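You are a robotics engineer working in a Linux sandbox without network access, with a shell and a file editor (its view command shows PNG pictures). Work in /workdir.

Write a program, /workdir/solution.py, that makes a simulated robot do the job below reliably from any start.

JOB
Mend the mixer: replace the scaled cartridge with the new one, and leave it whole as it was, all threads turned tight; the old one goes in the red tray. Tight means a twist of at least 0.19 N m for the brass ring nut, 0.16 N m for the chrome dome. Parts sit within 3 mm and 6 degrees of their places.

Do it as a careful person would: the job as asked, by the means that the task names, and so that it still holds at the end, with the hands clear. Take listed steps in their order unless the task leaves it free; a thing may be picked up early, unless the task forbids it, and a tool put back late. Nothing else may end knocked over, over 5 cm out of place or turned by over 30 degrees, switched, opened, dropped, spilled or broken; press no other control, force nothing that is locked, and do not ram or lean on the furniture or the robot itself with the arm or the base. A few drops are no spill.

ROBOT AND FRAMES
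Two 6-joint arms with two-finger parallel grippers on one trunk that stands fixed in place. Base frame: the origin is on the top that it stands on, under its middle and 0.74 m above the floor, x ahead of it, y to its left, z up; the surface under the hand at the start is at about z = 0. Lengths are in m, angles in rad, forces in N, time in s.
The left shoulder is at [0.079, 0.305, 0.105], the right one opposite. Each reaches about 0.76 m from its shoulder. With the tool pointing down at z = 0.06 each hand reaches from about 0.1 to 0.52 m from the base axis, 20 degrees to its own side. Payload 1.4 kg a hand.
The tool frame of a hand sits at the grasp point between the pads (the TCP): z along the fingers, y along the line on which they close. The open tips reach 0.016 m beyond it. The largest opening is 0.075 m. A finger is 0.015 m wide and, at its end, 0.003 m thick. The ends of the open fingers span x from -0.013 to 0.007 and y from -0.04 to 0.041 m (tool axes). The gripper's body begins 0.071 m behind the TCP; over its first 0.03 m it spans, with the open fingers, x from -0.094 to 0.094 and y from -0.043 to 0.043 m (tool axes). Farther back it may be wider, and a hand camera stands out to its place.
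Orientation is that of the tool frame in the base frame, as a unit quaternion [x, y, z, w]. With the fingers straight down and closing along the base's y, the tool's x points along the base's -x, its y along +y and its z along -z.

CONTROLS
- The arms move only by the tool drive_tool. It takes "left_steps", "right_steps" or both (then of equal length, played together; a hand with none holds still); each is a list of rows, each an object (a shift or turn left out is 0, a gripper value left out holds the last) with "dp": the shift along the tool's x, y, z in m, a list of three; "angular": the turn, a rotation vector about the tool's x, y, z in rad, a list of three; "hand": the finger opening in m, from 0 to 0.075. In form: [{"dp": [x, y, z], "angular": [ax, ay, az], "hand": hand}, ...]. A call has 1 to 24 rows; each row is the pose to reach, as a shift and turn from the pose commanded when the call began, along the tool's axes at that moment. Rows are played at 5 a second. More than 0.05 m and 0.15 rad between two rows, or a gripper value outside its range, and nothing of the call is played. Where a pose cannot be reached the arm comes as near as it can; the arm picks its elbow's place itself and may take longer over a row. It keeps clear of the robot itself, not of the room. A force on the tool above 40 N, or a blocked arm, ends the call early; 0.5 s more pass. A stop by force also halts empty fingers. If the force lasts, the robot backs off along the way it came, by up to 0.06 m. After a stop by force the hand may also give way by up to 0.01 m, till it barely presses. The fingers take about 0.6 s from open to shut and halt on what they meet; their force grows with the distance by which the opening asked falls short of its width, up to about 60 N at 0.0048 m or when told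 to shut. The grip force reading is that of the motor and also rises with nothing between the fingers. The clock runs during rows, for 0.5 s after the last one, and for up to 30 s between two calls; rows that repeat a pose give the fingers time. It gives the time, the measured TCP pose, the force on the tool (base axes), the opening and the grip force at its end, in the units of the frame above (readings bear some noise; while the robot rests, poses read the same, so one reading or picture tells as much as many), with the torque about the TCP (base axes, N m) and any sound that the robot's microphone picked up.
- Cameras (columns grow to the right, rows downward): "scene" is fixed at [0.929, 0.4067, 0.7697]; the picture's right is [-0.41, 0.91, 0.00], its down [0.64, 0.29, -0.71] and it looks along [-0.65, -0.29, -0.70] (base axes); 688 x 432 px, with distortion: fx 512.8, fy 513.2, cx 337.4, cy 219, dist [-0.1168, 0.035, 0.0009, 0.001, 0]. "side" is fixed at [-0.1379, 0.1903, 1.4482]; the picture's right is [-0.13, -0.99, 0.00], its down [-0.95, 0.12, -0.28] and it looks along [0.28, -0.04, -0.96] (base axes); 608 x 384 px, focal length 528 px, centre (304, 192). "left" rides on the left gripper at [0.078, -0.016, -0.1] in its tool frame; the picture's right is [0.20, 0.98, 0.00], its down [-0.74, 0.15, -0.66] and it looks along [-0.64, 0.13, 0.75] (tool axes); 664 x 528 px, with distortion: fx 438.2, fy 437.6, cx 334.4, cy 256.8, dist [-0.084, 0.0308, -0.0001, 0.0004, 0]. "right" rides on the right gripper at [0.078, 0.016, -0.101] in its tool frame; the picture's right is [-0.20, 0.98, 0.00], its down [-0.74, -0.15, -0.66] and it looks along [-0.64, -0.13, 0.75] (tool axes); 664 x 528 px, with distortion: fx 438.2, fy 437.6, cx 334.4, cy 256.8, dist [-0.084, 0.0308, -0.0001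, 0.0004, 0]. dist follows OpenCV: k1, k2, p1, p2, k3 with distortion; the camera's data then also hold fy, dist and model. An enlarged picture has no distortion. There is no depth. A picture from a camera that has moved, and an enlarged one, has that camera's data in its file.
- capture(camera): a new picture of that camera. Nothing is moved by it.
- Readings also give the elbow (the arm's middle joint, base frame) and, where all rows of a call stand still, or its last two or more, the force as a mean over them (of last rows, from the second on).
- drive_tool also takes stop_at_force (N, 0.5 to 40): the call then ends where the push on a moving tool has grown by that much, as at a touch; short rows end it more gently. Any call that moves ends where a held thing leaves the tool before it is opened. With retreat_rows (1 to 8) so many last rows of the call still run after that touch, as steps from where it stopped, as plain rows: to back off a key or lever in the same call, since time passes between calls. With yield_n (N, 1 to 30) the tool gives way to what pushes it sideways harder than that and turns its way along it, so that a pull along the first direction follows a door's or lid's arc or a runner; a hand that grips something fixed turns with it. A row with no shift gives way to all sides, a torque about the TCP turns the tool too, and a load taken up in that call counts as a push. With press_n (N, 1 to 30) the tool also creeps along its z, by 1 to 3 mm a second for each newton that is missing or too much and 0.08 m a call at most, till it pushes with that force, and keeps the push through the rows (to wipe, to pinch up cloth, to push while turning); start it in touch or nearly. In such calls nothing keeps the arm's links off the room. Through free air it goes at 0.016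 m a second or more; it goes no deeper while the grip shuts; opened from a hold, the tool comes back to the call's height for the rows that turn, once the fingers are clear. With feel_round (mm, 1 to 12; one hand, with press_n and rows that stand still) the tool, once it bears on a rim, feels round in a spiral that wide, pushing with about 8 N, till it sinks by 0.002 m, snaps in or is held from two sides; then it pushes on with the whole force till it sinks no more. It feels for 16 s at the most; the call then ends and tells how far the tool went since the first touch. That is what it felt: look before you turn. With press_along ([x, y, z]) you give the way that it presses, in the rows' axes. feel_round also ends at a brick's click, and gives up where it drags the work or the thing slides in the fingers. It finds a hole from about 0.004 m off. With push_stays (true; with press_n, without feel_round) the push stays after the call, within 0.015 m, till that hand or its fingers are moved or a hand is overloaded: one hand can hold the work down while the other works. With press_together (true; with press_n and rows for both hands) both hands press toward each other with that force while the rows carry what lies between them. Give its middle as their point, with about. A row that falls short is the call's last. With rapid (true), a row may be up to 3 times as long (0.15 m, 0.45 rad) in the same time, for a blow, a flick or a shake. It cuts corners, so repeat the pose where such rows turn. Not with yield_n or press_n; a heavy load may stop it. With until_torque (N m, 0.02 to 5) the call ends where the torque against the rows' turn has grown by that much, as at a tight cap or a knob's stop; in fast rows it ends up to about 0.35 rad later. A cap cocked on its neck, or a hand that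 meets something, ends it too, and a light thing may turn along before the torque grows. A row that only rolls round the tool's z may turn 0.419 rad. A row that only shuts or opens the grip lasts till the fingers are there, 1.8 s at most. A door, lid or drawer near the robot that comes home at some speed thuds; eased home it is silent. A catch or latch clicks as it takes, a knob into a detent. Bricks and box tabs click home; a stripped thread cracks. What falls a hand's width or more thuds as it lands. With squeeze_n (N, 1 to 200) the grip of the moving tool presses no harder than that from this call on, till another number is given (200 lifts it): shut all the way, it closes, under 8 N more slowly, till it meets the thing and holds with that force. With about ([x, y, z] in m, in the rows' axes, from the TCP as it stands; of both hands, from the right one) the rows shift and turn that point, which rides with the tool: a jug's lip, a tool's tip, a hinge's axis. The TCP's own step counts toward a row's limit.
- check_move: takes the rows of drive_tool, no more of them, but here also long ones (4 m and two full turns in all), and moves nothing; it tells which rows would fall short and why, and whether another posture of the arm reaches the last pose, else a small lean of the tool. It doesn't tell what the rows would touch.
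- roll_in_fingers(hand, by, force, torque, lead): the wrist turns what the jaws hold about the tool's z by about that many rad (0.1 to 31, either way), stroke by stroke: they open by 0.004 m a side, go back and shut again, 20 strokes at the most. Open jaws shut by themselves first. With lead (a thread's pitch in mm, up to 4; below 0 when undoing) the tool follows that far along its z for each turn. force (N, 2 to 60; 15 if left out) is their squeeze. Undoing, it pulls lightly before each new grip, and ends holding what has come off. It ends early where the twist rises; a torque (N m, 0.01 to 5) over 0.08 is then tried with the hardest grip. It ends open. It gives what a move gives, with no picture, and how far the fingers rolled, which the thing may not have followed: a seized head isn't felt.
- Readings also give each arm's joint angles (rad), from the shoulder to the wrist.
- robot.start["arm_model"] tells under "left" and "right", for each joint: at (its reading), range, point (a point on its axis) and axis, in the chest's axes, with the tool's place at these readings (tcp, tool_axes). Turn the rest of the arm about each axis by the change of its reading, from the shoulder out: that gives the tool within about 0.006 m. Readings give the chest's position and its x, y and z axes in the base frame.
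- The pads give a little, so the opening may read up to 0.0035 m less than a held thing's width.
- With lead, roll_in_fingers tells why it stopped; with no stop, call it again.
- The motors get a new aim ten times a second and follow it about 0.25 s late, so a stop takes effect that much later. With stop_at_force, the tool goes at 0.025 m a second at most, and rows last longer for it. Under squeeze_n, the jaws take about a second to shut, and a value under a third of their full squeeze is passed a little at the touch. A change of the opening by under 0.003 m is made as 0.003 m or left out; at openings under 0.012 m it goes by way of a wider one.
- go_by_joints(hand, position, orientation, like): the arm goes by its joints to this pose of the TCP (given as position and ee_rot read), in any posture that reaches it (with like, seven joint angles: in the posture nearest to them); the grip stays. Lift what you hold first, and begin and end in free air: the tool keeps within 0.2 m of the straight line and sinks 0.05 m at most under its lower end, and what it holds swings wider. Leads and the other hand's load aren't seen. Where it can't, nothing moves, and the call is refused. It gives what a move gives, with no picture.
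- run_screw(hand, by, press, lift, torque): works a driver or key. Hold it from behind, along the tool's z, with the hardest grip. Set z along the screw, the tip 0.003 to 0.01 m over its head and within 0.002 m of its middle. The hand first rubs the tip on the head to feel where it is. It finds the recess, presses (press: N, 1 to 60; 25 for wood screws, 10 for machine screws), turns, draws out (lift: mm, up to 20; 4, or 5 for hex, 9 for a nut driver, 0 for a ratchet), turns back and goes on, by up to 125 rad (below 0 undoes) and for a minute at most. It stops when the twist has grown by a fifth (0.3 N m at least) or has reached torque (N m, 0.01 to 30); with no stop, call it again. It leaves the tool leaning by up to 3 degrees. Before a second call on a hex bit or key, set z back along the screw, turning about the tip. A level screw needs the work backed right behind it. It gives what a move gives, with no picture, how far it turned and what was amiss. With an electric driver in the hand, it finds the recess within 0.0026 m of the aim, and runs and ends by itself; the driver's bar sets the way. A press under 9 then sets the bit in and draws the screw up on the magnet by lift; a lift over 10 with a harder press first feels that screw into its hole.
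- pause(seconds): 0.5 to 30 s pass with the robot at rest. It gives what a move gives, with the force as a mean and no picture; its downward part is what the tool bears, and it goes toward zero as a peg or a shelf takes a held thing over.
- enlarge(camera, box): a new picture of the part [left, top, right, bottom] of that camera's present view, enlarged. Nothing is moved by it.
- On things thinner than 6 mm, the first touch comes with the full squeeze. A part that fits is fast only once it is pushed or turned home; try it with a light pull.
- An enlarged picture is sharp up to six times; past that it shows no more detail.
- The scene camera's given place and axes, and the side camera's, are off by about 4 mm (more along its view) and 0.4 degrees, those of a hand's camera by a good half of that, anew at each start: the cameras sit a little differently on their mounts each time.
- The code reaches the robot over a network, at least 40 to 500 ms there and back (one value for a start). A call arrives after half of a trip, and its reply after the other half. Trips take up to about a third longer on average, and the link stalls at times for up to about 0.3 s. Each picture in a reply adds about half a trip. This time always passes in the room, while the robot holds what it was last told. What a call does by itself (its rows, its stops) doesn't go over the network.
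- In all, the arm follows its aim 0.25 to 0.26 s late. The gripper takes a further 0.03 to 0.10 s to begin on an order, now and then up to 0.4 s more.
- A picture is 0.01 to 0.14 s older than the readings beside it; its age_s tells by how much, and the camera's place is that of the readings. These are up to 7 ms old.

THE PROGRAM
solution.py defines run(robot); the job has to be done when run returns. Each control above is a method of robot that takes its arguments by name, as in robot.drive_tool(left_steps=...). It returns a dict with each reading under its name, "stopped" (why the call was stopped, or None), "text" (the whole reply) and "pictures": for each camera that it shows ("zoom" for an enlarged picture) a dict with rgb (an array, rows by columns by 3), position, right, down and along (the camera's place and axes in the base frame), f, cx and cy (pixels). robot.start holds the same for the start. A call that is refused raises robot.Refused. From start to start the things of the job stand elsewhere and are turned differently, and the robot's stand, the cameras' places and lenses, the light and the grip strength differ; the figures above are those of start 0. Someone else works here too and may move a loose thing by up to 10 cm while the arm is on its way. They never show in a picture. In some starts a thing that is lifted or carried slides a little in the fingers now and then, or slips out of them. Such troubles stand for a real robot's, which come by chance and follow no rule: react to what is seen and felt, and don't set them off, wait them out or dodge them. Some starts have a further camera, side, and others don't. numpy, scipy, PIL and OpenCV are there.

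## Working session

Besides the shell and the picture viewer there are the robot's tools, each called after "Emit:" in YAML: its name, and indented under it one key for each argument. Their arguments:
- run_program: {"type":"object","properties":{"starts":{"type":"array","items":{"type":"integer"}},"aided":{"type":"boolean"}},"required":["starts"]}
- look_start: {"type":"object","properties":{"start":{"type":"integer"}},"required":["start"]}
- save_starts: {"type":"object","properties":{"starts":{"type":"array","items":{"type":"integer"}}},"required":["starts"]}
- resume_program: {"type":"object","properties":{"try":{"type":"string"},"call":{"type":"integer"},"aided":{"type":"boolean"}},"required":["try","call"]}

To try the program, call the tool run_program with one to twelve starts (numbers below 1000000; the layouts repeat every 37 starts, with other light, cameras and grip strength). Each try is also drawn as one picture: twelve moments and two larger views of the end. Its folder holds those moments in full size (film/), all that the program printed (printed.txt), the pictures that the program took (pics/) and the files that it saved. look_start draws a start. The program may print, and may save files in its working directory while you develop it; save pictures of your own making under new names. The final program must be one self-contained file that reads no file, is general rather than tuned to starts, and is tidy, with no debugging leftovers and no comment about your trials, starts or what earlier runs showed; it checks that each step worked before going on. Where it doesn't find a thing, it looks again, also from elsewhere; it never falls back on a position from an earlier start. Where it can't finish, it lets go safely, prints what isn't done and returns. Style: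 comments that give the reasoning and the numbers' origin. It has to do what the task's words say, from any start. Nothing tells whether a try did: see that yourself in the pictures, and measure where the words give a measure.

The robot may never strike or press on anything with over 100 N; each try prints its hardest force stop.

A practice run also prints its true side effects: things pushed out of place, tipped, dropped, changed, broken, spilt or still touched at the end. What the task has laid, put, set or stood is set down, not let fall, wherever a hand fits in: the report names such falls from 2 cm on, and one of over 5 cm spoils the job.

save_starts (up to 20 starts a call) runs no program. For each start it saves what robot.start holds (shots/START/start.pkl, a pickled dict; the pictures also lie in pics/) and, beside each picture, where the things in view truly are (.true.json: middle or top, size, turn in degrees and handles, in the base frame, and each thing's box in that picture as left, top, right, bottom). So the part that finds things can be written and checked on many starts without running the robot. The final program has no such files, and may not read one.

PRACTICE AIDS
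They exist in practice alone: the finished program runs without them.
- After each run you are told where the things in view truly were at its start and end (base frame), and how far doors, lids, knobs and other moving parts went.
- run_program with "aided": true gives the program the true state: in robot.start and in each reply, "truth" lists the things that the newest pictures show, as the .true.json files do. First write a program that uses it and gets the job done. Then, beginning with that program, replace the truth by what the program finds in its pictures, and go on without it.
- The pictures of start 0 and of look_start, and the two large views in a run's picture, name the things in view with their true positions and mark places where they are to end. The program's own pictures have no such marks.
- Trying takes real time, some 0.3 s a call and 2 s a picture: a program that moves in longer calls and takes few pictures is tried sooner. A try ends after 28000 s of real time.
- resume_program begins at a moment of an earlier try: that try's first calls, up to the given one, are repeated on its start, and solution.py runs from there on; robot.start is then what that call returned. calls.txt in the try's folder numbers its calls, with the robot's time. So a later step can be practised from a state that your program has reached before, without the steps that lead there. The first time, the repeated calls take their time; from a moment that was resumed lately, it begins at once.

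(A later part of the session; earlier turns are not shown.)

```bash
cd /workdir; sed -n 401,800p src/p6*.py
```

```text
            tool = arm.leaned(pointing_down(part.pose.p + 0.02 * heading(yaw) + 0.115 * UP, yaw))
            if side is not None:
                beside = ((tool @ arm.mount).p - part.pose.p) @ heading(side)
                tool = tool.shifted((17.5 * MM - beside) * heading(side))
            if self.access(tool, part, OPEN) > 0:
                self.travel(tool)
                return arm.look(part.pose(45 * MM * UP), 40 * MM)
        return None

    def read_key(self, part):
        """Find how a standing cartridge is turned; False if it is no longer where it was.

        The rib is square to the stem, and seen side-on it widens the outline from 17.5 to 19.5 mm.
        """
        self.rise()
        self.arm.fingers(OPEN)
        view = self.inspect(part, CIRCLE)
        if view is None:
            return True
        if not self.measure(part, view):
            return False
        self.measure_stem(part, view)
        sides, unseen = part.pose.yaw + QUARTERS, []
        for side in sorted(sides, key=lambda side: -abs(math.sin(side - self.arm.bearing(part.pose.p)))):
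            view = self.inspect(part, [side - math.pi / 2, side + math.pi / 2], side)
            if view is None:
                unseen.append(side)
                continue
            if not self.measure(part, view):
                return False
            self.measure_stem(part, view)
            if flank(view, part.pose.p, side) > 18.5:
                unseen = [side]
                break
        if len(unseen) == 1:
            # The rib is a quarter turn from the cartridge's +x.
            quarters = round(wrap(unseen[0] - part.pose.yaw) / (math.pi / 2)) - 1
            part.pose, part.keyed = part.pose.turned(quarters * math.pi / 2 * UP), True
        return True

    def pick_up(self, part):
        """Get a loose part into the hand from wherever it is, with the most useful grip there is."""
        for part.pose in self.sightings(part):
            if part.keyed or not (part.upright and self.rests(part, part.pose)) or self.read_key(part):
                tool = self.best_hold(part)
                if tool and self.pick(part, tool):
                    return
        raise GiveUp(f'the {part.name} is nowhere to be found where the hand can get at it')

    def fetch(self, part):
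        """Get a part into the hand with a grip that suits the mixer, setting it down between grips."""
        for _ in range(6):
            if not self.held:
                self.pick_up(part)
            if part.keyed and self.suits_mixer(part, self.grip):
                return
            self.park()
        raise GiveUp(f'the {part.name} cannot be got into the hand the right way')

    # ------------------------------------------------------------------------ threads

    def round_axis(self, part, bottom, yaw):
        """The upright hold on a threaded part whose bottom is at this height on the mixer."""
        height = bottom + part.tips + TIP
        return pointing_down(self.mixer.pose.p + height * UP, self.arm.bearing(self.mixer.pose.p) + yaw)

    def stroke(self, part, bottom, start, end, **options):
        """Turn the hand about the mixer's axis, following the thread; returns the yaw reached."""
        def path(share):
            turned = share * (end - start)
            return self.round_axis(part, bottom + LEAD * turned / (2 * math.pi), start + turned)
        self.arm.follow(path, (0.04, 0.135), **options)
        return self.hand_yaw()

    def hand_yaw(self):
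        x = self.arm.pose.R[:, 0]
        return wrap(math.atan2(-x[1], -x[0]) - self.arm.bearing(self.mixer.pose.p))

    def regrip(self, part, bottom, yaw):
        """Open the fingers and swing them back round the part."""
        arm = self.arm
        if arm.width < part.width + 10 * MM:
            arm.fingers(part.width + 16 * MM)
        start = self.hand_yaw()
        arm.arrived(arm.follow(lambda share: self.round_axis(part, bottom, start + share * (yaw - start)),
                               (0.04, 0.38), rest=2, rapid=True))
        if arm.pose.offset(self.round_axis(part, bottom, yaw))[0] > 1.5 * MM:
            arm.settle(self.round_axis(part, bottom, yaw), 1.5 * MM)

    def comes_free(self):
        """Pull lightly: 6 mm of pull moves a free part that far, one still on its thread 1 mm."""
        arm = self.arm
        before, start = arm.pose.p[2], arm.goal
        arm.push(start.raised(6 * MM))
        if arm.pose.p[2] - before > 3 * MM:
            return True
        arm.push(start, rest=1)
        return False

    def unscrew(self, part):
        arm, seat = self.arm, SEATS[part.kind] * MM
        arm.move(self.round_axis(part, seat + 0.03, self.hand_yaw()))
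        arm.move(self.round_axis(part, seat, self.hand_yaw()), step=0.01)
        turned = 0.0
        while turned < TURNS[part.kind] + 3:
            bottom = min(seat + turned * LEAD, RESTS[part.kind] * MM)
            self.regrip(part, bottom, -STROKE)
            self.close_on(part, part.width, 40 if turned else 200)
            reached = self.stroke(part, bottom + 0.5 * MM, -STROKE, STROKE)
            turned += max(reached + STROKE, 0.5) / (2 * math.pi)
            part.pose = self.mixer.pose.raised(RESTS[part.kind] * MM)
            grip = part.pose.inv() @ arm.pose
            if turned > TURNS[part.kind] and self.comes_free():
                arm.fingers(0)
                return self.take(part, grip)
        raise Mishap(f'the {part.name} does not come off its thread')

    def twist(self, part, bottom):
        """Turn on in small steps with the hardest grip; returns the most twist that was felt.

        The wrist's own friction is in the reading, so it is first read with open fingers.
        """
        arm, yaw, most = self.arm, 0.5, 0.0
        self.regrip(part, bottom, yaw + 0.3)
        self.stroke(part, bottom, yaw + 0.3, yaw, rest=2)
        idle = arm.torque[2]
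        self.close_on(part, part.width)
        for _ in range(28):
            yaw -= 0.025
            arm.push(self.round_axis(part, bottom - 0.5 * MM, yaw), rest=1)
            most = max(most, arm.torque[2] - idle)
            if most > TIGHT[part.kind] + 0.17:
                break
        arm.ease()
        return most

    def screw_on(self, part):
        """Run a part that rests on its thread's start down, and tighten it."""
        arm, seat, turned = self.arm, SEATS[part.kind] * MM, 0.0
        arm.move(self.round_axis(part, RESTS[part.kind] * MM, self.hand_yaw()), step=0.005)
        while turned < TURNS[part.kind] + 3:
            bottom = max(RESTS[part.kind] * MM - turned * LEAD, seat)
            self.regrip(part, bottom, STROKE)
            self.close_on(part, part.width, 40)
            reached = self.stroke(part, bottom - 1 * MM, STROKE, -STROKE, until_torque=0.22)
            turned += max(STROKE - reached, 0.5) / (2 * math.pi)
            if arm.stopped and self.twist(part, bottom) > TIGHT[part.kind] + 0.08:
                if turned < TURNS[part.kind] - 0.75:
                    raise Mishap(f'the {part.name} is tight before it is home')
                return arm.fingers(part.width + 16 * MM)
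        raise Mishap(f'the {part.name} does not get tight')

    # ------------------------------------------------------------------------ taking apart

    def look_at_mixer(self, tool):
        """Measure the mixer from a pose near this one; find it anew if someone has moved it."""
        for _ in range(3):
            target = self.mixer.pose
            self.travel(self.vantage(tool))
            view = self.look_at_held() if self.held else self.arm.look()
            if self.measure_mixer(view):
                return view
            self.rise()
            self.find_mixer(self.look_over(self.mixer.pose.p, 0.18, 4))
            tool = self.mixer.pose @ target.inv() @ tool
        raise GiveUp('the mixer is not to be seen clearly')

    def vantage(self, tool):
        """A pose above and a little beside this one, from which the most of the mixer's top shows."""
        view = View(self.arm.robot.start['pictures'][self.arm.side], self.arm)
        top = assembly(self.mounted[-1].kind) if self.mounted else Shape(lathe((23, 110), (23, 118)))
        pose = self.mounted[-1].pose if self.mounted else self.mixer.pose

        def shown(candidate):
            view.tool = candidate
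            return len(expected_edges(view, top, pose, self.load(candidate), 3)[0])
        shifts = [reach * heading(yaw) for reach in (0.015, 0.035) for yaw in CIRCLE[::3]]
        return max((self.aloft(tool.shifted(shift)) for shift in shifts), key=shown)

    def pull_off(self, part, grip):
        """Grip a push-fitted part and draw it straight up."""
        arm = self.arm
        tool = part.pose @ grip
        arm.move(tool.raised(0.03))
        arm.settle(tool, 1 * MM)
        self.close_on(part, part.width)
        self.take(part, part.pose.inv() @ arm.pose)
        arm.arrived(arm.push(arm.goal.raised(self.entry(part, self.grip).p[2] - arm.goal.p[2]), 4 * MM))

    def take_off(self, part):
        """Get a part off the mixer and into the hand."""
        arm = self.arm
        tool = self.best_hold(part)
        if tool is None:
            raise GiveUp('the mixer stands where the hand cannot work on it')
        grip = part.pose.inv() @ tool
        self.rise()
        arm.fingers(part.opening(grip))
        self.look_at_mixer(tool)
        arm.move(self.aloft(part.pose @ grip))
        if part.round:
            self.unscrew(part)
            arm.move(arm.pose.raised(self.entry(part, self.grip).p[2] - arm.pose.p[2]), step=0.008)
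        else:
            self.pull_off(part, grip)
        self.still_holding()

    def discard(self):
        """Set the held cartridge down in the middle of the tray."""
        part, moved = self.held, True
        for seed in range(4):
            poses = self.turns_at(self.tray.pose.p + TRAY_FLOOR * UP)
            pose = best_of(poses, lambda pose: self.access(pose @ self.grip, part))
            if pose is None:
                raise GiveUp('the tray is out of reach')
            self.travel((pose @ self.grip).raised(HOVER))
            if self.tray_stayed(self.look_at_held()) or not moved:
                self.set_down(pose)
                return self.check_tray(part)
            self.rise()
            before = self.tray.pose.p
            self.find_tray(self.look_over(before, 0.16, 3, seed))
            moved = gap(before, self.tray.pose.p) > 10 * MM
        raise GiveUp('the tray is never where it was seen')

    def check_tray(self, part):
        """See that a part that was put in the tray has stayed in it, upright or not."""
        if not self.measure(part, self.arm.look()):
            self.lost = part
            part.pose, self.lost = next(self.sightings(part), part.pose), None
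        if np.any(np.abs(self.tray.pose.inv()(part.middle)[:2]) > np.array(TRAY_SIZE) / 2 - 15 * MM):
            raise Mishap(f'the {part.name} is not in the tray')

    def remove(self, part):
        if part in self.mounted:
            self.take_off(part)
        else:
            self.pick_up(part)
        if part is self.old:
            self.discard()
        else:
            self.park()

    # ------------------------------------------------------------------------ putting together

    def slide_on(self, part):
        """Lower the held part onto the mixer, as far as it goes with a light push."""
        arm = self.arm
        self.look_at_mixer(self.entry(part, self.grip))
        seat = self.home(part, self.grip)
        arm.move(self.entry(part, self.grip).raised(4 * MM), step=0.015)
        arm.settle(self.entry(part, self.grip), 1 * MM)
        deep = 97.0 if part.kind == 'cartridge' else RESTS[part.kind]
        for x, y, yaw in [(0, 0, 0), (2, 0, 0), (-2, 0, 0), (0, 2, 0), (0, -2, 0), (0, 0, 0.06), (0, 0, -0.06)]:
            tool = seat.turned(yaw * UP).shifted([x * MM, y * MM, 0]) @ self.grip
            arm.settle(tool.raised((CATCHES[part.kind] + 4 - SEATS[part.kind]) * MM))
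            short = arm.press(arm.goal.raised((deep - CATCHES[part.kind] - 6) * MM), 6 * MM)
            self.still_holding()
            if short < 7.5 * MM:
                return
            arm.ease()
        raise Mishap(f'the {part.name} does not go on')

    def thumb_down(self):
        """Press on the lever's cap with the shut finger tips, till it snaps home."""
        arm = self.arm
        arm.move(arm.pose.raised(35 * MM), step=0.015)
        arm.fingers(0)
        cap = self.seat(self.lever)(27.5 * MM * UP)
        tool = arm.leaned(pointing_down(cap + 0.025 * UP, self.arm.bearing(cap), 0.3))
        tool = tool.shifted(cap - tool([3 * MM, 0, TIP]))
        arm.settle(tool.raised(5 * MM))
        arm.press(arm.goal.raised(-22 * MM), 14 * MM, 2 * MM)
        arm.ease()

    def press_home(self, part):
        """Press a push fit 13 mm past its seat: 35 N at most, and the arm is 9 mm short if it is home."""
        arm = self.arm
        home = self.home(part, self.grip) @ self.grip
        short = arm.press(arm.goal.raised(home.p[2] - arm.goal.p[2] - 13 * MM), 12 * MM, 2 * MM)
        self.still_holding()
        if part is self.new and short > 12 * MM:
            raise Mishap(f'the {part.name} does not go home')

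    def fit(self, part):
        arm = self.arm
        if part in self.mounted:
            self.take_off(part)
        self.fetch(part)
        self.slide_on(part)
        if not part.round and 'snap' not in arm.heard:
            self.press_home(part)
        self.let_go()
        self.mount(part)
        if part.round:
            self.screw_on(part)
        if part is self.lever and 'snap' not in arm.heard:
            self.thumb_down()
        arm.move(arm.pose.raised(0.03), step=0.01)
        if part is self.lever:
            self.look_at_mixer(arm.pose)

    # ------------------------------------------------------------------------ the whole job

    def recover(self):
        """After a mishap, get the hand empty and clear, so that the next try starts afresh."""
        arm, part = self.arm, self.held
        arm.ease()
        if self.holding():
            if self.is_on_top(arm.pose.p):
                arm.push(arm.pose.raised(max(0.0, self.entry(part, self.grip).p[2] - arm.pose.p[2])), 4 * MM)
            if part is self.new:
                part.keyed = False
            self.park()
        elif part:
            part.pose, self.held, self.lost = arm.pose @ self.grip.inv(), None, part
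            arm.move(arm.pose.raised(0.03), step=0.01)
        else:
            arm.fingers(min(OPEN, arm.width + 20 * MM))
        self.rise()

    def persist(self, step, *parts):
        for attempt in range(6):
            try:
                if attempt:
                    self.recover()
                return step(*parts)
            except Mishap as mishap:
                print(f'Trying again: {mishap}.')
        raise GiveUp('one step gave trouble time and again')

    def stand_down(self):
        """Leave things safe: what is held is set down, if need be just where the hand is."""
        arm = self.arm
        with suppress(GiveUp, Mishap):
            return self.recover()
        with suppress(GiveUp, Mishap):
            if self.holding():
                arm.press(arm.goal.raised(-self.lowest(arm.pose)), 3 * MM, 5 * MM)
                self.let_go()
            self.rise()

    def mend(self):
        steps = [(self.remove, part) for part in (self.lever, self.dome, self.nut, self.old)]
        steps += [(self.fit, part) for part in (self.new, self.nut, self.dome, self.lever)]
        try:
            if self.board is None:
                self.persist(self.survey)
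            for step, part in steps[len(self.done):]:
                self.persist(step, part)
                self.done.append(part.name)
        except GiveUp as reason:
            self.stand_down()
            left = ', '.join(f'{step.__name__} the {part.name}' for step, part in steps[len(self.done):])
            print(f'Stopped, because {reason}. Not done: {left}.')
        else:
            self.rise()
            print('The mixer is mended.')


def run(robot):
    Job(Arm(robot, 'left')).mend()
```

```bash
cd /workdir; cat dev_tail.py; cat dev/ed.py dev/ev.py dev/show.sh; ls runs | tail -30; df -h /workdir | tail -1
```

```text
# ======== development harness
import sys, pickle, time, base64, zlib, traceback
np.set_printoptions(precision=1, suppress=True, linewidth=220)
VIEWS, EVENTS, CHECKS, NOTES, JOB = [], [], {}, [], None
NAMES = dict(lever='tap lever', dome='chrome dome', nut='nut', old='scaled', new='new cartridge', mixer='basin mixer', tray='red tray')
def say(*a):
    NOTES.append(f'[{P.n:3d}] ' + ' '.join(str(x) for x in a))
class Proxy:
    def __init__(s, robot):
        s.robot, s.start, s.Refused, s.n, s.truth, s.last, s.was = robot, robot.start, robot.Refused, 0, {}, None, None
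    def __getattr__(s, name):
        def call(**kw):
            r = getattr(s.robot, name)(**kw); s.n += 1; s.last = r
            s.now = {}
            for t in r.get('truth') or []:
                for k, v in NAMES.items():
                    if v in t['name'] and 'leaflet' not in t['name'] and 'centre' in t:
                        o = s.truth.get(k); s.truth[k] = s.now[k] = t; d = o and np.array(t['centre']) - o['centre']
                        if o and JOB and np.linalg.norm(d) > 0.012 and getattr(JOB, k) is not JOB.held and getattr(JOB, k) not in JOB.mounted and k != s.was: say('  MOVED', k, d * 1e3, tell(k), 'hand', JOB.arm.pose.p * 1e3)
            s.was = JOB and key_of(JOB, JOB.held)
            odd = [l for l in r.get('text', '').split('\n') if l.startswith(('heard', 'stop', 'left hand')) and not l.startswith('stops so')]
            if odd or r.get('stopped'): say('   !', *[o[:110] for o in odd or [r.get('stopped')]])
            return r
        return call
def plain(p): return None if p is None else (p.p.copy(), p.R.copy())
def unplain(p): return None if p is None else Pose(*p)
KEYS = 'lever dome nut old new mixer tray'.split()
def key_of(job, t): return next((k for k in KEYS if getattr(job, k) is t), None)
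_F = [None]
def FIRST(job):
    if _F[0] is None and job.first_sight is not None: _F[0] = np.round(job.first_sight * 100).astype(np.int16)
    return _F[0]
def state(job):
    a = job.arm
    return dict(errors=a.errors.copy(), mount=plain(a.mount), given=plain(a.given_mount), white=a.white, aim=plain(a.aim), poses={k: plain(getattr(job, k).pose) for k in KEYS},
                mounted=[key_of(job, t) for t in job.mounted], held=key_of(job, job.held), lost=job.lost and key_of(job, job.lost), grip=plain(job.grip), board=plain(job.board.pose) if job.board else None,
                keyed={k: getattr(job, k).keyed for k in KEYS[:5]}, held_width=getattr(job, 'held_width', 0), done=list(job.done), first=FIRST(job), q=a.q, width=a.width)
def restore(job, S):
    a = job.arm
    a.errors, a.mount, a.given_mount, a.white, a.aim = S['errors'].copy(), unplain(S['mount']), unplain(S['given']), S['white'], unplain(S['aim'])
    for k in KEYS: getattr(job, k).pose = unplain(S['poses'][k])
    for k, v in S['keyed'].items(): getattr(job, k).keyed = v
    job.mounted = [getattr(job, k) for k in S['mounted']]; job.held = S['held'] and getattr(job, S['held']); job.grip = unplain(S['grip']); job.lost = S.get('lost') and getattr(job, S['lost'])
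    job.board = S['board'] and Landmark(BOARD_SIZE, BOARD_TOP, True, unplain(S['board'])); job.held_width = S['held_width']; job.done = list(S['done'])
    a.q, a.width = S['q'], S['width']; job.first_sight = None if S.get('first') is None else S['first'] / 100
def true_axis(k, T=None):
    t = (T or P.truth).get(k)
    if not t: return None
    c = np.array(t['centre']); c[2] = t['foot_top_z'][0]
    if k in ('lever', 'mixer'): c = c - (0.036 if k == 'lever' else 0.018) * heading(math.radians(t['yaw']))
    return c, t['yaw'], t['tilt']
def tell(k):
    a, m = true_axis(k), true_axis('mixer')
    if not a or not m: return '-'
    return f"true {k}{'' if k in P.now else '(old)'} d={(a[0] - m[0] * [1, 1, 0]) * 1e3} yaw={wrap(a[1] - m[1], 360):.0f} tilt={a[2]}"
def mine(job, k, pose=None):
    t = getattr(job, k); pose = pose or (job.arm.pose @ job.grip.inv() if t is job.held else t.pose)
    if pose is None or job.mixer.pose is None: return '-'
    m = true_axis('mixer'); rot = turn((math.radians(m[1]) - job.mixer.pose.yaw) * UP) if m else np.eye(3)
    return f"mine d={rot @ (pose.p - job.mixer.pose.p * [1, 1, 0]) * 1e3} yaw={math.degrees(wrap(pose.yaw - job.mixer.pose.yaw)):.0f} tilt={math.degrees(pose.tilt):.0f}"
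SHARES = []
def hook(cls, name, before=None, after=None):
    old = getattr(cls, name)
    def new(self, *a, **kw):
        token = before(self, *a, **kw) if before else None
        r = old(self, *a, **kw)
        if after: after(self, r, token, *a, **kw)
        return r
    setattr(cls, name, new)
def install():
    global refine
    old_refine = refine
    def logged_refine(*a, **kw):
        r = old_refine(*a, **kw); SHARES.append(round(float(r[1]), 2)); return r
    refine = logged_refine
    def after_look(arm, view, *a, **kw):
        pic = next(iter(P.last['pictures'].values())); pic = {k: v for k, v in pic.items() if k != 'rgb'}
        pic['png'] = cv2.imencode('.png', np.ascontiguousarray(view.rgb))[1].tobytes()
        view.index = len(VIEWS); VIEWS.append(dict(pic=pic, q=arm.q, width=arm.width, truth=P.last.get('truth'), call=P.n, tag=''))
    hook(Arm, 'look', after=after_look)
    def logger(name):
        def before(job, *a, **kw):
            SHARES.clear(); return state(job), time.process_time()
        def after(job, r, token, *a, **kw):
            views = [v for x in a for v in (x if isinstance(x, list) else [x]) if isinstance(v, View)]
            k = next((key_of(job, x) for x in a if isinstance(x, Thing)), None) or (key_of(job, job.held) if name == 'measure_held' else None)
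            EVENTS.append(dict(name=name, part=k, before=token[0], after=state(job), views=[v.index for v in views], tools=[plain(v.tool) for v in views], result=(r[0], plain(r[1])) if name == 'recognise' else r, truth=dict(P.now), call=P.n,
                               args=[x for x in a if isinstance(x, (float, str, np.ndarray))]))
            if name == 'measure_mixer':
                d = job.mixer.pose.p - token[0]['poses']['mixer'][0]; more = f'moved {d * 1e3} z={job.mixer.pose.p[2] * 1e3:.1f}'
            elif name == 'recognise':
                more = (mine(job, k, r[1]) if r[1] else '') + ' | ' + tell(k); r = float(r[0]); SHARES.clear()
            elif name == 'places':
                more = ' ; '.join(mine(job, k, Pose(p)).split(' yaw')[0][5:] for p in r[:3]) + ' | ' + tell(k); r = len(r)
            else: more = f'{mine(job, k)} | {tell(k)}' if k else ''
            say(f'  e{len(EVENTS) - 1} {name}', k or '', f'v{views[-1].index}' if views else '', np.round(r, 2) if isinstance(r, float) else r, SHARES, more)
        return before, after
    for name in LOGGED: hook(Job, name, *logger(name))
    def before_press(arm, goal, *a, **kw):
        k = key_of(JOB, JOB.held)
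        return f'{mine(JOB, k)} | {tell(k)}' if k else ''
    def after_press(arm, r, token, *a, **kw):
        k = key_of(JOB, JOB.held)
        say(f'  press from {token} -> short {r * 1e3:.1f} lag {(arm.pose.p[2] - arm.goal.p[2]) * 1e3:.1f} F={arm.force[2]} w={arm.width * 1e3:.1f}', tell(k) if k else '')
    hook(Arm, 'press', before_press, after_press)
    hook(Job, 'close_on', after=lambda job, r, t, part, *a: say(f'  closed w={job.arm.width * 1e3:.1f}', tell(key_of(job, part))))
    hook(Job, 'twist', after=lambda job, r, t, part, *a: say(f'  twist {r:.2f}', tell(key_of(job, part))))
    hook(Job, 'pick', lambda job, part, tool: say('  pick', key_of(job, part), 'pad', (part.pose.inv() @ tool)(PAD) * 1e3, 'z', (part.pose.inv() @ tool).R[:, 2] * 10, f'access {job.access(tool, part):.2f}'))
    hook(Job, 'read_key', after=lambda job, r, t, part: say('  key', r, mine(job, 'new'), tell('new')))
    hook(Job, 'drag_upright', lambda job: say(f'  drag slant {slant(job.grip):.2f}', job.grip.R[1, 1] > 0), lambda job, r, t: say('  dragged', r, mine(job, 'lever'), tell('lever')))
    hook(Job, 'comes_free', after=lambda job, r, t: say('  free', r))
    def before_step(job, step, part=None):
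        if part is None: return
        if len(job.done) >= STOP: raise GiveUp('stop')
        CHECKS[f'{step.__name__}_{key_of(job, part)}'] = (P.n, state(job)); say('==', step.__name__, part.name, f't={P.last.get("t") if P.last else 0} cpu={time.process_time():.0f}')
    hook(Job, 'persist', before_step)
    hook(Job, 'recover', lambda job: say('  RECOVER', LAST[-1], f'w={job.arm.width * 1e3:.1f} z={job.arm.pose.p[2] * 1e3:.0f}', tell(key_of(job, job.held))))
    Mishap.__init__ = lambda e, text: LAST.append(text)
    global flank
    old_flank = flank
    def flank(*a):
        r = old_flank(*a); say(f'  flank {r:.1f}'); return r
    rng = np.random.default_rng(int(abs(P.start['left_position'][0] * 1e4 + P.start['left_position'][1] * 1e7)))
    plan = DROPS(rng); say('drops', plan)
    def after_arrived(arm, r, token, *a):
        job = JOB
        if not job or not job.held or not job.holding(): return
        k = key_of(job, job.held); key = ('fit_' if len(job.done) > 3 else 'remove_') + k
        if plan.get(key) == 0 and arm.pose.p[2] > job.taken_at + 0.02:
            del plan[key]; say('  DROP', key, mine(job, k))
            arm.take(P.drive_tool(left_steps=[{'hand': arm.width + 0.005}] * 3 + [{'hand': 0.0}] * 4)); arm.aim = arm.read
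            raise Mishap('injected drop')
    def before_play(arm, joints, **kw):
        job = JOB
        if not job or not job.held or not job.holding() or sys._getframe(3).f_code.co_name != 'swing': return
        k = key_of(job, job.held); key = ('fit_' if len(job.done) > 3 else 'remove_') + k
        if plan.get(key) and len(joints) > 4:
            n = int(plan.pop(key) * (min(len(joints), 20) - 3)); say('  DROP', key, n, len(joints))
            rows = [arm.row(arm.kin.forward(q)[0]) for q in joints[:n + 4]]; rows[n]['hand'] = arm.width + 0.005
            arm.take(P.drive_tool(left_steps=rows + [dict(rows[-1], hand=0.0)] * 4)); arm.aim = arm.read
            raise Mishap('injected drop')
    hook(Arm, 'play', before_play)
    hook(Arm, 'arrived', after=after_arrived)
    hook(Job, 'take', after=lambda job, *a: setattr(job, 'taken_at', job.arm.pose.p[2]))
    old_init = Job.__init__
    def init(job, *a):
        global JOB
        old_init(job, *a); JOB = job
        if CHECK: restore(job, pickle.loads(zlib.decompress(base64.b64decode(CHECK))))
    Job.__init__ = init
LOGGED = ['measure', 'measure_held', 'measure_mixer', 'recognise', 'places', 'is_clear', 'tray_stayed']
LAST = []
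STOP = 99
DROPS = lambda rng: {}
CHECK = None
real_run = run
def run(robot):
    global P
    P = Proxy(robot); P.now = {}; install(); t0 = time.time()
    try:
        real_run(P)
    except BaseException as e:
        say('EXC', traceback.format_exc()[-1500:]); print('EXC', repr(e), NOTES[-2][:150] if len(NOTES) > 1 else '')
    finally:
        S = dict(robot.start); S['pictures'] = {k: v for k, v in S['pictures'].items() if k == 'left'}
        pickle.dump(dict(start=S, log=VIEWS, events=EVENTS, checks=CHECKS), open('log.pkl', 'wb'))
        open('notes.txt', 'w').write('\n'.join(NOTES) + '\n')
        print(f'calls {P.n} views {len(VIEWS)} real {time.time() - t0:.0f} cpu {time.process_time():.0f}')
def sub(s, old, new):
    assert s.count(old) == 1, (s.count(old), old)
    return s.replace(old, new)
def between(s, a, b, new):
    assert s.count(a) == 1, (s.count(a), a)
    i = s.index(a); j = s.index(b, i) if b else len(s); return s[:i] + new + s[j:]
class F:
    def __init__(s, name):
        import glob; s.path = glob.glob(f'/workdir/src/{name}*.py')[0] if not name.endswith('.py') else '/workdir/' + name
    def __enter__(s): s.t = open(s.path).read(); return s
    def sub(s, a, b): s.t = sub(s.t, a, b)
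    def between(s, a, b, c): s.t = between(s.t, a, b, c)
    def __exit__(s, e, *a):
        if e is None: open(s.path, 'w').write(s.t)
"""replay logged events offline"""
from data import *
import shapes
G={'__name__':'sol'}
src=''.join(open(f).read() for f in sorted(glob.glob('/workdir/src/p*.py')))+open('/workdir/dev_tail.py').read()
open('/tmp/sol_dev.py','w').write(src); exec(compile(src,'/tmp/sol_dev.py','exec'),G)
globals().update({k:v for k,v in G.items() if k not in('__name__','load','run')})
np.set_printoptions(precision=2, suppress=True, linewidth=200)
_C={}
def log(run):
    if run not in _C:
        if len(_C)>3: _C.clear()
        _C[run]=load(run)
    return _C[run]
def job_at(run,S):
    D=log(run); job=Job(Arm(Stub(D['start']),'left')); restore(job,S); return job
def event(run,i,when='before'):
    D=log(run); e=D['events'][i]; job=job_at(run,e[when]); V=[]
    for k,t in zip(e['views'],e['tools']):
        v=view_of(G,job.arm,D['log'][k]); v.tool=unplain(t); V.append(v)
    job.arm.q,job.arm.width=e[when]['q'],e[when]['width']
    return job,V,e
def events(run,name,part=None):
    return [i for i,e in enumerate(log(run)['events']) if e['name']==name and (part is None or e['part']==part)]
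def over(v,items,size=450): return shapes.overlay(G,v,items,size=size)
#!/bin/bash
# show.sh RUN from to
awk -v a=${2:-0} -v b=${3:-9999} '{n=$0; sub(/^\[ */,"",n); n=n+0; if($0 !~ /^\[/ || (n>=a && n<=b)) print}' /workdir/runs/$1/notes.txt | grep -v "measure_held.* True\|twist\|free True\|is_clear.* True\|flank\|measure_mixer.* True\|would fall short\|torque grew" | sed 's/true [a-z]* d=/T/g; s/mine d=/M/g; s/a move ended early: stopped in//; s/(left hand): the held thing left the tool; the commanded pose is now the measured one/slip/; s/  */ /g; s/yaw=/y/g; s/tilt=/t/g' | cut -c1-${4:-170}
039_start140
039_start141
039_start142
039_start143
039_start145
039_start146
040_start109
040_start112
040_start113
040_start114
040_start117
040_start120
040_start122
040_start124
040_start125
040_start147
040_start18
040_start5
041_start148
041_start149
041_start150
041_start151
041_start152
041_start153
041_start154
041_start155
041_start156
041_start157
041_start158
041_start159
/dev/vda        252G  7.6G   74G  10% /
```

```bash
cd /workdir; mkdir -p old/src_041 && cp src/*.py dev_tail.py old/src_041/; cat dev/d54.py; cat dev/d52.py | head -50
```

```text
"""held part relative to mixer, at the look before fitting: truth minus mine"""
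from ev import *
import os,sys,collections
R=collections.defaultdict(list)
for r in sorted(os.path.basename(p) for p in glob.glob('/workdir/runs/04[01]_*')):
  E=log(r)['events']
  for i,e in enumerate(E[:-1]):
    if e['name']=='measure_held' and E[i+1]['name']=='measure_mixer' and e['result'] and e['part'] in e['truth'] and 'mixer' in e['truth']:
        job,V,e=event(r,i); k=e['part']; job.measure_held(V[0]); job.measure_mixer(V[0])
        a=true_axis(k,e['truth']); m=true_axis('mixer',e['truth']); rot=turn(-math.radians(m[1])*UP)
        T=rot@(a[0]-m[0]*[1,1,0]); M=job.mixer.pose.inv()((V[0].tool@job.grip.inv()).p)
        R[k].append([*(T-M)*1e3,job.mixer.pose.p[2]*1e3])
for k,v in R.items():
    v=np.array(v); print(k,len(v),'mean',v.mean(0),'sd',v.std(0))
import glob,re,numpy as np,collections,sys
np.set_printoptions(precision=1,suppress=True,linewidth=200)
R=collections.defaultdict(list)
for f in sorted(glob.glob('/workdir/runs/0*/notes.txt')):
    if f.split('/')[-2]<sys.argv[1]: continue
    step=None; z=None
    for l in open(f):
        m=re.search(r'== (\w+) (.*) t=',l)
        if m: step=(m[1],m[2]); first=True
        m=re.search(r'measure_mixer.* z=(\S+)',l)
        if m: z=float(m[1])
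        m=re.search(r'press from mine d=\[(.*?)\].*?\| true (\w+) d=\[(.*?)\] yaw=(\S+) tilt=(\d+) -> short (\S+)',l)
        if m and step and step[0]=='fit' and first:
            a=np.array(m[1].split(),float); b=np.array(m[3].split(),float)
            if np.hypot(*a[:2])<4 and a[2]>115: first=False; R[m[2]].append([*(b-a),z,float(m[6])>7.5])
for k,v in R.items():
    v=np.array(v); print(k,len(v),'mean',v.mean(0),'sd',v.std(0),'miss',v[:,4].sum(),'corr x~z',np.corrcoef(v[:,0],v[:,3])[0,1].round(2),'dz~z',np.corrcoef(v[:,2],v[:,3])[0,1].round(2))
print(np.array(R['lever'])[:,[0,1,2,3,4]].T)
```

```bash
cd /workdir; for s in 154 155 157; do echo "=== $s"; dev/show.sh 041_start$s | grep -v "closed\|press from" | head -70; done
```

```text
=== 154
[ 0] drops {np.str_('remove_old'): np.float64(0.0), np.str_('fit_lever'): np.float64(0.6570893864707782)}
[ 36] e0 places new v15 1 [] d=[-238.1 163.4 21.1] | T[-249. 157.9 -3. ] y113 t90
[ 43] e1 recognise new v18 0.65 [] M[-213.7 161. 17.8] y117 t90 | T[-249. 157.9 -3. ] y113 t90
[ 43] == remove lever t=None cpu=21
[ 54] ! heard: pop
[ 66] == remove chrome dome t=125.4 cpu=22
[103] == remove ring nut t=199.7 cpu=24
[157] == remove scaled cartridge t=318.9 cpu=25
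[168] DROP remove_old M[ -1.3 0.6 126.5] y0 t0
[169] RECOVER injected drop w=0.0 z=203 T[ 8. 3.9 96. ] y7 t19
[180] e12 places old v29 14 [] d=[-44. -16.4 41.5] ; d=[118.4 47. 21.2] ; d=[-41.5 123.9 31.1] | T[ 8. 3.9 96. ] y7 t19
[186] e13 recognise old v32 0.2 [] M[-91.6 -18.3 37.2] y119 t88 | T[ 8. 3.9 96. ] y7 t19
[193] e14 recognise old v35 0.46 [] M[ 0.2 -1.7 104.1] y-118 t19 | T[ 8. 3.9 96. ] y7 t19
[199] e15 recognise old v38 0.19 [] M[-20.9 -2.6 85.7] y-140 t91 | T[ 8. 3.9 96. ] y7 t19
[206] e16 recognise old v41 0.15 [] M[67.5 51. 46.4] y20 t140 | T[ 8. 3.9 96. ] y7 t19
[219] ! left hand out of reach, approached as far as the arm can: row 2 (row 2: the arm can't take that pose from this
[221] e17 places old v48 12 [] d=[ 14. -147.6 31.2] ; d=[119.8 40.2 21.2] ; d=[-231.4 -167.3 21.1] | T[ 8. 3.9 96. ] y7 t19
[224] e18 recognise old v51 0.25 [] M[ 11.4 -156.9 63.7] y-169 t135 | T[ 8. 3.9 96. ] y7 t19
[227] e19 recognise old v54 0.4 [] M[-17.3 1.9 87.3] y5 t9 | T[ 8. 3.9 96. ] y7 t19
[230] e20 recognise old v57 0.36 [] M[-97.9 -3.3 97.3] y-92 t62 | T[ 8. 3.9 96. ] y7 t19
[233] e21 recognise old v60 0.15 [] M[125.6 33.4 9.7] y9 t45 | T[ 8. 3.9 96. ] y7 t19
[236] e22 recognise old v63 0.3 [] M[-227.8 -140. 20.6] y-163 t107 | T[ 8. 3.9 96. ] y7 t19
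[236] pick old pad [-0. 0. 68.7] z [-3.4 -0. -9.4] access 1.00
[240] e23 measure old v64 False [0.26] M[-17.3 1.9 87.3] y5 t9 | T[ 8. 3.9 96. ] y7 t19
[251] e24 places old v68 11 [] d=[-45.5 -16.2 40.7] ; d=[ 81.9 257.9 25. ] ; d=[ -57.9 -140.1 31.1] | T[ 8. 3.9 96. ] y7 t19
[257] e25 recognise old v71 0.18 [] M[-84.2 -50.7 44.5] y-86 t58 | T[ 8. 3.9 96. ] y7 t19
[263] e26 recognise old v74 0.45 [] M[ -1.1 -2.4 106. ] y-154 t18 | T[ 8. 3.9 96. ] y7 t19
[269] e27 recognise old v77 0.21 [] M[-72. 54. 119.2] y-47 t136 | T[ 8. 3.9 96. ] y7 t19
[276] e28 recognise old v80 0.2 [] M[ 30. 246.7 22.2] y78 t93 | T[ 8. 3.9 96. ] y7 t19
[283] e29 recognise old v83 0.23 [] M[ -40.5 -126.8 73.4] y-76 t153 | T[ 8. 3.9 96. ] y7 t19
[289] e30 recognise old v86 0.18 [] M[-67.1 51.3 42.9] y14 t93 | T[ 8. 3.9 96. ] y7 t19
[289] pick old pad [-0. 0. 69.1] z [ 4.8 0. -8.8] access 0.85
[293] e31 measure old v87 True [0.6] M[ -0.7 0.1 105.3] y-154 t17 | T[ 8. 3.9 96. ] y7 t19
[307] e33 tray_stayed v88 True [] 
[316] e34 measure old v89 False [0.35] M[-21. 197.8 14. ] y-131 t0 | T[-19. 195.9 14. ] y49 t0
[326] e35 places old v93 11 [] d=[-17.5 200.9 35.1] ; d=[ 55.2 375.7 21.1] ; d=[-33.6 123.7 31.1] | T[-19. 195.9 14. ] y49 t0
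[332] e36 recognise old v96 0.44 [] M[-15.1 198.1 15. ] y-164 t0 | T[-19. 195.9 14. ] y49 t0
[338] e37 recognise old v99 0.17 [] M[ 48. 323.2 10. ] y-51 t76 | T[-19. 195.9 14. ] y49 t0
[338] == fit new cartridge t=None cpu=122
[349] pick new pad [ 0. -0. 16.] z [ 9.3 -0.7 -3.7] access 0.82
[354] e38 measure new v100 True [0.56] M[-210.6 166.9 19.4] y113 t90 | T[-249. 157.9 -3. ] y113 t90
[381] pick new pad [-0. -0. 53.] z [ 6.9 -0.5 -7.2] access 1.00
[386] e41 measure new v102 True [0.43] M[-134.8 153.5 30.3] y176 t90 | T[-149. 115.9 7. ] y-180 t90
[418] e44 measure new v104 True [0.41] M[-154.6 -193.7 11.9] y-131 t0 | T[-150. -195.1 10. ] y33 t0
[422] e45 measure new v105 True [0.4] M[-155.3 -194.2 12. ] y-145 t0 | T[-150. -195.1 10. ] y33 t0
[426] e46 measure new v106 True [0.46] M[-154.3 -193.6 11.9] y-147 t0 | T[-150. -195.1 10. ] y33 t0
[430] e47 measure new v107 True [0.43] M[-154.2 -193.4 12.7] y-149 t0 | T[-150. -195.1 10. ] y33 t0
[434] e48 measure new v108 True [0.4] M[-155.5 -194.3 12.4] y-147 t0 | T[-150. -195.1 10. ] y33 t0
[434] key True M[-155.5 -194.3 12.4] y31 t0 T[-150. -195.1 10. ] y33 t0
[434] pick new pad [ 0. -0. 68.7] z [-3.4 0. -9.4] access 1.00
[439] e49 measure new v109 True [0.53] M[-153.2 -193.6 11.1] y31 t0 | T[-150. -195.1 10. ] y33 t0
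[487] == fit ring nut t=908.0 cpu=129
[487] pick nut pad [-0. -0. 18.7] z [ 3.3 0.9 -9.4] access 1.00
[491] e52 measure nut v111 True [0.61] M[ -36.9 -140.9 11.8] y154 t0 | T[ -34. -140.1 10. ] y165 t0
[560] == fit chrome dome t=1052.1 cpu=130
[560] pick dome pad [-0. -0. 13.7] z [ 3.4 -0. -9.4] access 1.00
[565] e55 measure dome v113 True [0.63] M[-144.3 236.5 12.2] y-117 t0 | T[-150. 227.9 10. ] y74 t0
[625] == fit lever t=1167.9 cpu=132
[625] pick lever pad [ 0. 0. 14.7] z [-3.4 0. -9.4] access 1.00
[630] e58 measure lever v115 True [0.73] M[-124.8 -110.9 10.1] y18 t0 | T[-123. -111.5 10. ] y20 t0
[640] DROP fit_lever 3 9
[641] ! heard: thud
[641] RECOVER injected drop w=0.0 z=188 T[ -59.7 -120.3 2. ] y30 t176
[652] e59 places lever v119 13 [] d=[-45. -28.2 33.6] ; d=[ -84.8 -126.1 25.9] ; d=[-32.1 122.3 26. ] | T[ -59.7 -120.3 2. ] y30 t176
[658] e60 recognise lever v122 0.38 [] M[ 29.9 -61.4 31.1] y-11 t88 | T[ -59.7 -120.3 2. ] y30 t176
[665] e61 recognise lever v125 0.31 [] M[ -8.1 -1.5 142. ] y-3 t30 | T[ -59.7 -120.3 2. ] y30 t176
[671] e62 recognise lever v128 0.29 [] M[-115. 38.7 81.5] y168 t8 | T[ -59.7 -120.3 2. ] y30 t176
[677] e63 recognise lever v131 0.65 [] M[ -59.8 -120.5 35.8] y29 t177 | T[ -59.7 -120.3 2. ] y30 t176
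[677] pick lever pad [ 0. 0. 11.] z [-4. 0. 9.2] access 1.00
[681] e64 measure lever v132 True [0.64] M[ -60.1 -119.8 36.2] y27 t177 | T[ -59.7 -120.3 2. ] y30 t176
=== 155
[ 0] drops {np.str_('remove_dome'): np.float64(0.6295968242815105), np.str_('fit_lever'): np.float64(0.3075401091033418)}
[ 37] e0 places new v15 3 [] d=[-244.1 198.8 21.1] ; d=[-67.4 27.8 42.9] ; d=[-16.2 -26.4 43.8] | T[-251. 195.9 -7. ] y114 t90
[ 44] e1 recognise new v18 0.6 [] M[-216.5 199.1 14.3] y-66 t90 | T[-251. 195.9 -7. ] y114 t90
[ 44] == remove lever t=None cpu=21
[ 57] ! heard: pop
[ 69] == remove chrome dome t=132.9 cpu=22
[ 95] DROP remove_dome 10 34
[ 96] ! heard: thud
[ 96] RECOVER injected drop w=0.0 z=191 T[ 39. -66.1 23. ] y117 t0
[107] e6 places dome v25 8 [] d=[-12.3 -47. 31.8] ; d=[-35.9 122.3 24.1] ; d=[ 4.3 50.1 36.8] | T[ 39. -66.1 23. ] y117 t0
[113] e7 recognise dome v28 0.27 [] M[-21.1 -44.4 43.3] y-47 t91 | T[ 39. -66.1 23. ] y117 t0
[120] e8 recognise dome v31 0.27 [] M[-49.2 144.2 51. ] y110 t118 | T[ 39. -66.1 23. ] y117 t0
[135] e9 places dome v38 9 [] d=[ 4.9 -55.4 31.7] ; d=[-158.3 -141.1 24.1] ; d=[51.8 46.5 31.3] | T[ 39. -66.1 23. ] y117 t0
[141] e10 recognise dome v41 0.71 [] M[ 33.1 -68.7 32.4] y77 t0 | T[ 39. -66.1 23. ] y117 t0
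[141] pick dome pad [ 0. 0. 17.7] z [ 0.9 3.3 -9.4] access 0.44
[145] e11 measure dome v42 True [0.53] M[ 38.4 -67.6 24.4] y77 t0 | T[ 39. -66.1 23. ] y117 t0
[167] == remove ring nut t=324.7 cpu=45
[220] == remove scaled cartridge t=438.4 cpu=47
[235] e19 tray_stayed v47 True [] 
[244] e20 measure old v48 True [0.53] M[-16.2 197.7 15. ] y48 t0 | T[-20. 196.9 14. ] y49 t0
[244] == fit new cartridge t=None cpu=48
[248] pick new pad [ 0. -0. 16.] z [ 9. 4.3 -0. ] access 1.00
[253] e21 measure new v49 True [0.58] M[-212.6 202.2 18. ] y-69 t90 | T[-251. 195.9 -7. ] y114 t90
[278] pick new pad [-0. 0. 53.] z [ 6.3 3. -7.2] access 1.00
[284] e24 measure new v51 True [0.46] M[-127.4 147.8 29. ] y-16 t90 | T[-150. 117.9 3. ] y165 t90
[312] e27 measure new v53 True [0.43] M[-148.8 116.9 12. ] y123 t0 | T[-151. 114.9 10. ] y-86 t0
[316] e28 measure new v54 True [0.5] M[-149. 117.3 12.8] y93 t0 | T[-151. 114.9 10. ] y-86 t0
[320] e29 measure new v55 True [0.49] M[-148.9 117.5 13.2] y93 t0 | T[-151. 114.9 10. ] y-86 t0
[324] e30 measure new v56 True [0.49] M[-148.6 116.2 11.7] y93 t0 | T[-151. 114.9 10. ] y-86 t0
[324] key True M[-148.6 116.2 11.7] y-87 t0 T[-151. 114.9 10. ] y-86 t0
[327] pick new pad [ 0. -0. 68.7] z [-0. -3.4 -9.4] access 1.00
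[332] e31 measure new v57 True [0.51] M[-148.4 117.2 10.5] y-87 t0 | T[-151. 114.9 10. ] y-86 t0
[357] pick new pad [ 0. 0. 68.7] z [-3.4 0. -9.4] access 1.00
[362] e34 measure new v59 True [0.55] M[-147.5 120.1 10.7] y-42 t0 | T[-150. 116.9 10. ] y-41 t0
[409] == fit ring nut t=702.9 cpu=55
[409] pick nut pad [-0. -0. 18.7] z [ 3.4 -0. -9.4] access 1.00
[413] e37 measure nut v61 True [0.62] M[-146.5 233.5 11.6] y-117 t0 | T[-151. 228.9 10. ] y-106 t0
[496] == fit chrome dome t=863.1 cpu=56
[496] pick dome pad [ 0. -0. 13.7] z [ 0.9 3.3 -9.4] access 1.00
[501] e40 measure dome v63 True [0.68] M[ -33.8 -141.6 12.5] y93 t0 | T[ -31. -141.1 10. ] y134 t0
[557] == fit lever t=967.0 cpu=57
[557] pick lever pad [ 0. -0. 14.7] z [-3.4 0. -9.4] access 1.00
[562] e43 measure lever v65 True [0.74] M[-123.9 -108.8 9.5] y33 t0 | T[-122.2 -110.8 10. ] y34 t0
[573] DROP fit_lever 1 9
[574] ! heard: thud
[574] RECOVER injected drop w=0.0 z=190 T[-126.2 -91.8 -7. ] y34 t93
[585] e44 places lever v69 6 [] d=[-61. -22.2 34.5] ; d=[-148. -98.2 24.9] ; d=[-35.4 183.6 29.9] | T[-126.2 -91.8 -7. ] y34 t93
[591] e45 recognise lever v72 0.23 [] M[-14.5 -79.2 63.5] y3 t93 | T[-126.2 -91.8 -7. ] y34 t93
[598] e46 recognise lever v75 0.28 [] M[-49.9 -5.8 206.9] y-163 t134 | T[-126.2 -91.8 -7. ] y34 t93
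[604] e47 recognise lever v78 0.27 [] M[-123. 43.2 77.9] y-177 t24 | T[-126.2 -91.8 -7. ] y34 t93
[611] e48 recognise lever v81 0.55 [] M[-124.5 -106.5 32.9] y33 t93 | T[-126.2 -91.8 -7. ] y34 t93
[611] pick lever pad [-1. 7.9 13.1] z [-2.2 -9.8 -0. ] access 1.00
[615] e49 measure lever v82 True [0.58] M[-124.4 -105.8 32.9] y35 t90 | T[-126.2 -91.8 -7. ] y34 t93
[638] pick lever pad [ 0. 0. 14.7] z [-3.4 0. -9.4] access 1.00
[644] e52 measure lever v84 False [0.17] M[-152.8 -137.3 10. ] y-59 t0 | T[-172.9 -135.2 10. ] y-58 t0
[654] e53 places lever v88 10 [] d=[-183.3 -110.5 23.2] ; d=[-53.8 -28. 32.9] ; d=[-260.7 117.6 15.9] | T[-172.9 -135.2 10. ] y-58 t0
[661] e54 recognise lever v91 0.68 [] M[-176.4 -133.5 9.7] y-58 t2 | T[-172.9 -135.2 10. ] y-58 t0
[661] pick lever pad [-0. -0. 14.7] z [-3.4 0. -9.4] access 1.00
[665] e55 measure lever v92 True [0.71] M[-175.2 -132.8 10.3] y-58 t0 | T[-172.9 -135.2 10. ] y-58 t0
[690] ! heard: snap
=== 157
[ 0] drops {np.str_('remove_nut'): np.float64(0.0), np.str_('fit_lever'): np.float64(0.5100374265779901)}
[ 37] e0 places new v15 1 [] d=[-234.3 211.9 21.1] | T[-242. 205.9 -7. ] y112 t90
[ 44] e1 recognise new v18 0.58 [] M[-207.7 208.8 16.7] y111 t90 | T[-242. 205.9 -7. ] y112 t90
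[ 44] == remove lever t=None cpu=22
[ 57] ! heard: pop
[ 68] == remove chrome dome t=123.4 cpu=23
[108] == remove ring nut t=197.8 cpu=25
[149] DROP remove_nut M[ 1.3 -2. 155.3] y-0 t5
[150] RECOVER injected drop w=0.0 z=182 T[ -0. -0.1 117. ] y15 t0
[163] e9 places nut v27 9 [] d=[-30.7 -14.6 36.9] ; d=[-85.8 -0.6 29.4] ; d=[-243.9 175.7 14.3] | T[ -0. -0.1 117. ] y15 t0
[169] e10 recognise nut v30 0.19 [] M[-52.2 12.7 48.7] y-116 t44 | T[ -0. -0.1 117. ] y15 t0
[176] e11 recognise nut v33 0.65 [] M[ -1.1 -0.5 119.9] y-1 t2 | T[ -0. -0.1 117. ] y15 t0
[176] pick nut pad [-0. -0. 18.7] z [-0. -3.4 -9.4] access 0.91
[181] e12 measure nut v34 True [0.49] M[ 0.1 -1.2 120.5] y-1 t3 | T[ -0. -0.1 117. ] y15 t0
[205] == remove scaled cartridge t=394.5 cpu=41
[220] e17 tray_stayed v37 True [] 
[229] e18 measure old v38 True [0.55] M[-20.8 198.1 15.1] y48 t0 | T[-23. 195.9 14. ] y49 t0
[229] == fit new cartridge t=None cpu=42
[233] pick new pad [-0. -0. 16.] z [ 9.7 -2.5 -0. ] access 1.00
[238] e19 measure new v39 True [0.57] M[-207.6 209.2 22.7] y110 t90 | T[-242. 205.9 -7. ] y112 t90
[261] pick new pad [ 0. 0. 53.] z [ 6.7 -1.8 -7.2] access 1.00
[266] e22 measure new v41 True [0.41] M[-145.4 265.3 31.1] y-162 t90 | T[-148. 227.9 3. ] y-160 t90
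[296] e25 measure new v43 True [0.53] M[-144.9 227.2 13.6] y153 t0 | T[-147. 225.9 10. ] y-96 t0
[300] e26 measure new v44 True [0.5] M[-145.8 228. 13.2] y173 t0 | T[-147. 225.9 10. ] y-96 t0
[304] e27 measure new v45 True [0.5] M[-145.2 228. 12. ] y173 t0 | T[-147. 225.9 10. ] y-96 t0
[304] key True M[-145.2 228. 12. ] y-97 t0 T[-147. 225.9 10. ] y-96 t0
[304] pick new pad [-0. -0. 68.7] z [ 3.4 -0. -9.4] access 1.00
[309] e28 measure new v46 True [0.48] M[-145.6 229.2 11.2] y-97 t0 | T[-147. 225.9 10. ] y-96 t0
[332] pick new pad [ 0. 0. 68.7] z [-3.4 0. -9.4] access 1.00
[338] e31 measure new v48 True [0.52] M[-147.3 230.2 11.2] y-27 t0 | T[-149. 228.9 10. ] y-27 t0
[385] == fit ring nut t=641.9 cpu=49
[385] pick nut pad [ 0. 0. 18.7] z [-0. -3.4 -9.4] access 1.00
[389] e34 measure nut v50 True [0.58] M[-155.7 -225.9 12.2] y-132 t0 | T[-150. -226.1 10. ] y-116 t0
[468] == fit chrome dome t=788.9 cpu=50
[468] pick dome pad [ 0. -0. 13.7] z [ 3.3 0.9 -9.4] access 1.00
[473] e37 measure dome v52 True [0.59] M[ -35.4 -141.8 12.6] y152 t0 | T[ -32. -142.1 10. ] y-17 t0
[538] == fit lever t=896.9 cpu=52
[538] pick lever pad [ 0. -0. 14.7] z [-3.4 0. -9.4] access 1.00
[543] e40 measure lever v54 True [0.62] M[-124.1 -108.8 10.6] y32 t0 | T[-121.2 -109.8 10. ] y34 t0
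[553] ! stopped in row 5 slip
[553] RECOVER row 5 slip w=0.0 z=82 T[-110.1 -111.4 10. ] y33 t0
[566] e41 places lever v58 10 [] d=[-125.9 -114.2 25.9] ; d=[-66.3 -19.9 34.7] ; d=[50.9 86.3 26.7] | T[-110.1 -111.4 10. ] y33 t0
[572] e42 recognise lever v61 0.68 [] M[-113.2 -110.4 9.2] y33 t1 | T[-110.1 -111.4 10. ] y33 t0
[572] pick lever pad [-0. 0. 14.7] z [-3.4 0. -9.4] access 1.00
[576] e43 measure lever v62 True [0.6] M[-112. -109.5 10.7] y32 t0 | T[-110.1 -111.4 10. ] y33 t0
[587] DROP fit_lever 3 9
[588] ! heard: thud
[588] RECOVER injected drop w=0.0 z=187 T[-94.1 -44.8 0. ] y5 t149
[600] e44 places lever v66 7 [] d=[-111.1 -35.4 27.9] ; d=[63.3 24.5 37. ] ; d=[-43.4 191.5 29.9] | T[-94.1 -44.8 0. ] y5 t149
[607] e45 recognise lever v69 0.49 [] M[-99.5 -47.3 40.4] y1 t168 | T[-94.1 -44.8 0. ] y5 t149
[614] e46 recognise lever v72 0.28 [] M[ -2.2 -1.3 139.9] y3 t41 | T[-94.1 -44.8 0. ] y5 t149
[620] e47 recognise lever v75 0.31 [] M[-92.1 20.9 90.2] y-177 t89 | T[-94.1 -44.8 0. ] y5 t149
[626] e48 recognise lever v78 0.3 [] M[30.5 43.2 43.4] y-2 t173 | T[-94.1 -44.8 0. ] y5 t149
[626] pick lever pad [-0. -0. 11.] z [-0.5 -0. 10. ] access 0.55
[630] e49 measure lever v79 True [0.51] M[-94.6 -48.8 38.7] y1 t163 | T[-94.1 -44.8 0. ] y5 t149
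[654] pick lever pad [ 0. 0. 11.] z [-3.4 0. 9.4] access 1.00
[659] e52 measure lever v81 True [0.56] M[-124.4 -106.5 38.5] y-27 t180 | T[-121.6 -107.6 2. ] y-26 t176
[683] pick lever pad [-0. -0. 11.] z [ 4.8 -0. 8.8] access 0.85
[688] e55 measure lever v83 True [0.62] M[-129.8 -110. 39.7] y18 t180 | T[-126. -111.5 2. ] y20 t177
[702] drag slant 2.64 True
[716] dragged True M[-124.2 -108.8 10. ] y108 t0 T[-118. -127.1 10. ] y109 t0
[716] pick lever pad [-0. 0. 14.7] z [ 3.4 0. -9.4] access 1.00
[721] e57 measure lever v85 False [0.33] M[-124.2 -108.8 10. ] y108 t0 | T[-118. -127.1 10. ] y109 t0
[732] e58 places lever v89 9 [] d=[-124.7 -151.8 25.9] ; d=[-61.4 -19.1 35. ] ; d=[-22.9 123.4 25.9] | T[-118. -127.1 10. ] y109 t0
[738] e59 recognise lever v92 0.7 [] M[-121.1 -125.7 11. ] y109 t1 | T[-118. -127.1 10. ] y109 t0
[738] pick lever pad [ 0. 0. 14.7] z [ 3.4 0. -9.4] access 1.00
[742] e60 measure lever v93 True [0.56] M[-120.5 -125.6 10.6] y109 t0 | T[-118. -127.1 10. ] y109 t0
[765] pick lever pad [ 0. 0. 14.7] z [-3.4 0. -9.4] access 1.00
[771] e63 measure lever v95 True [0.6] M[-122.8 -136.8 10.7] y62 t0 | T[-120.6 -138.7 10. ] y64 t0
[799] ! heard: snap
```

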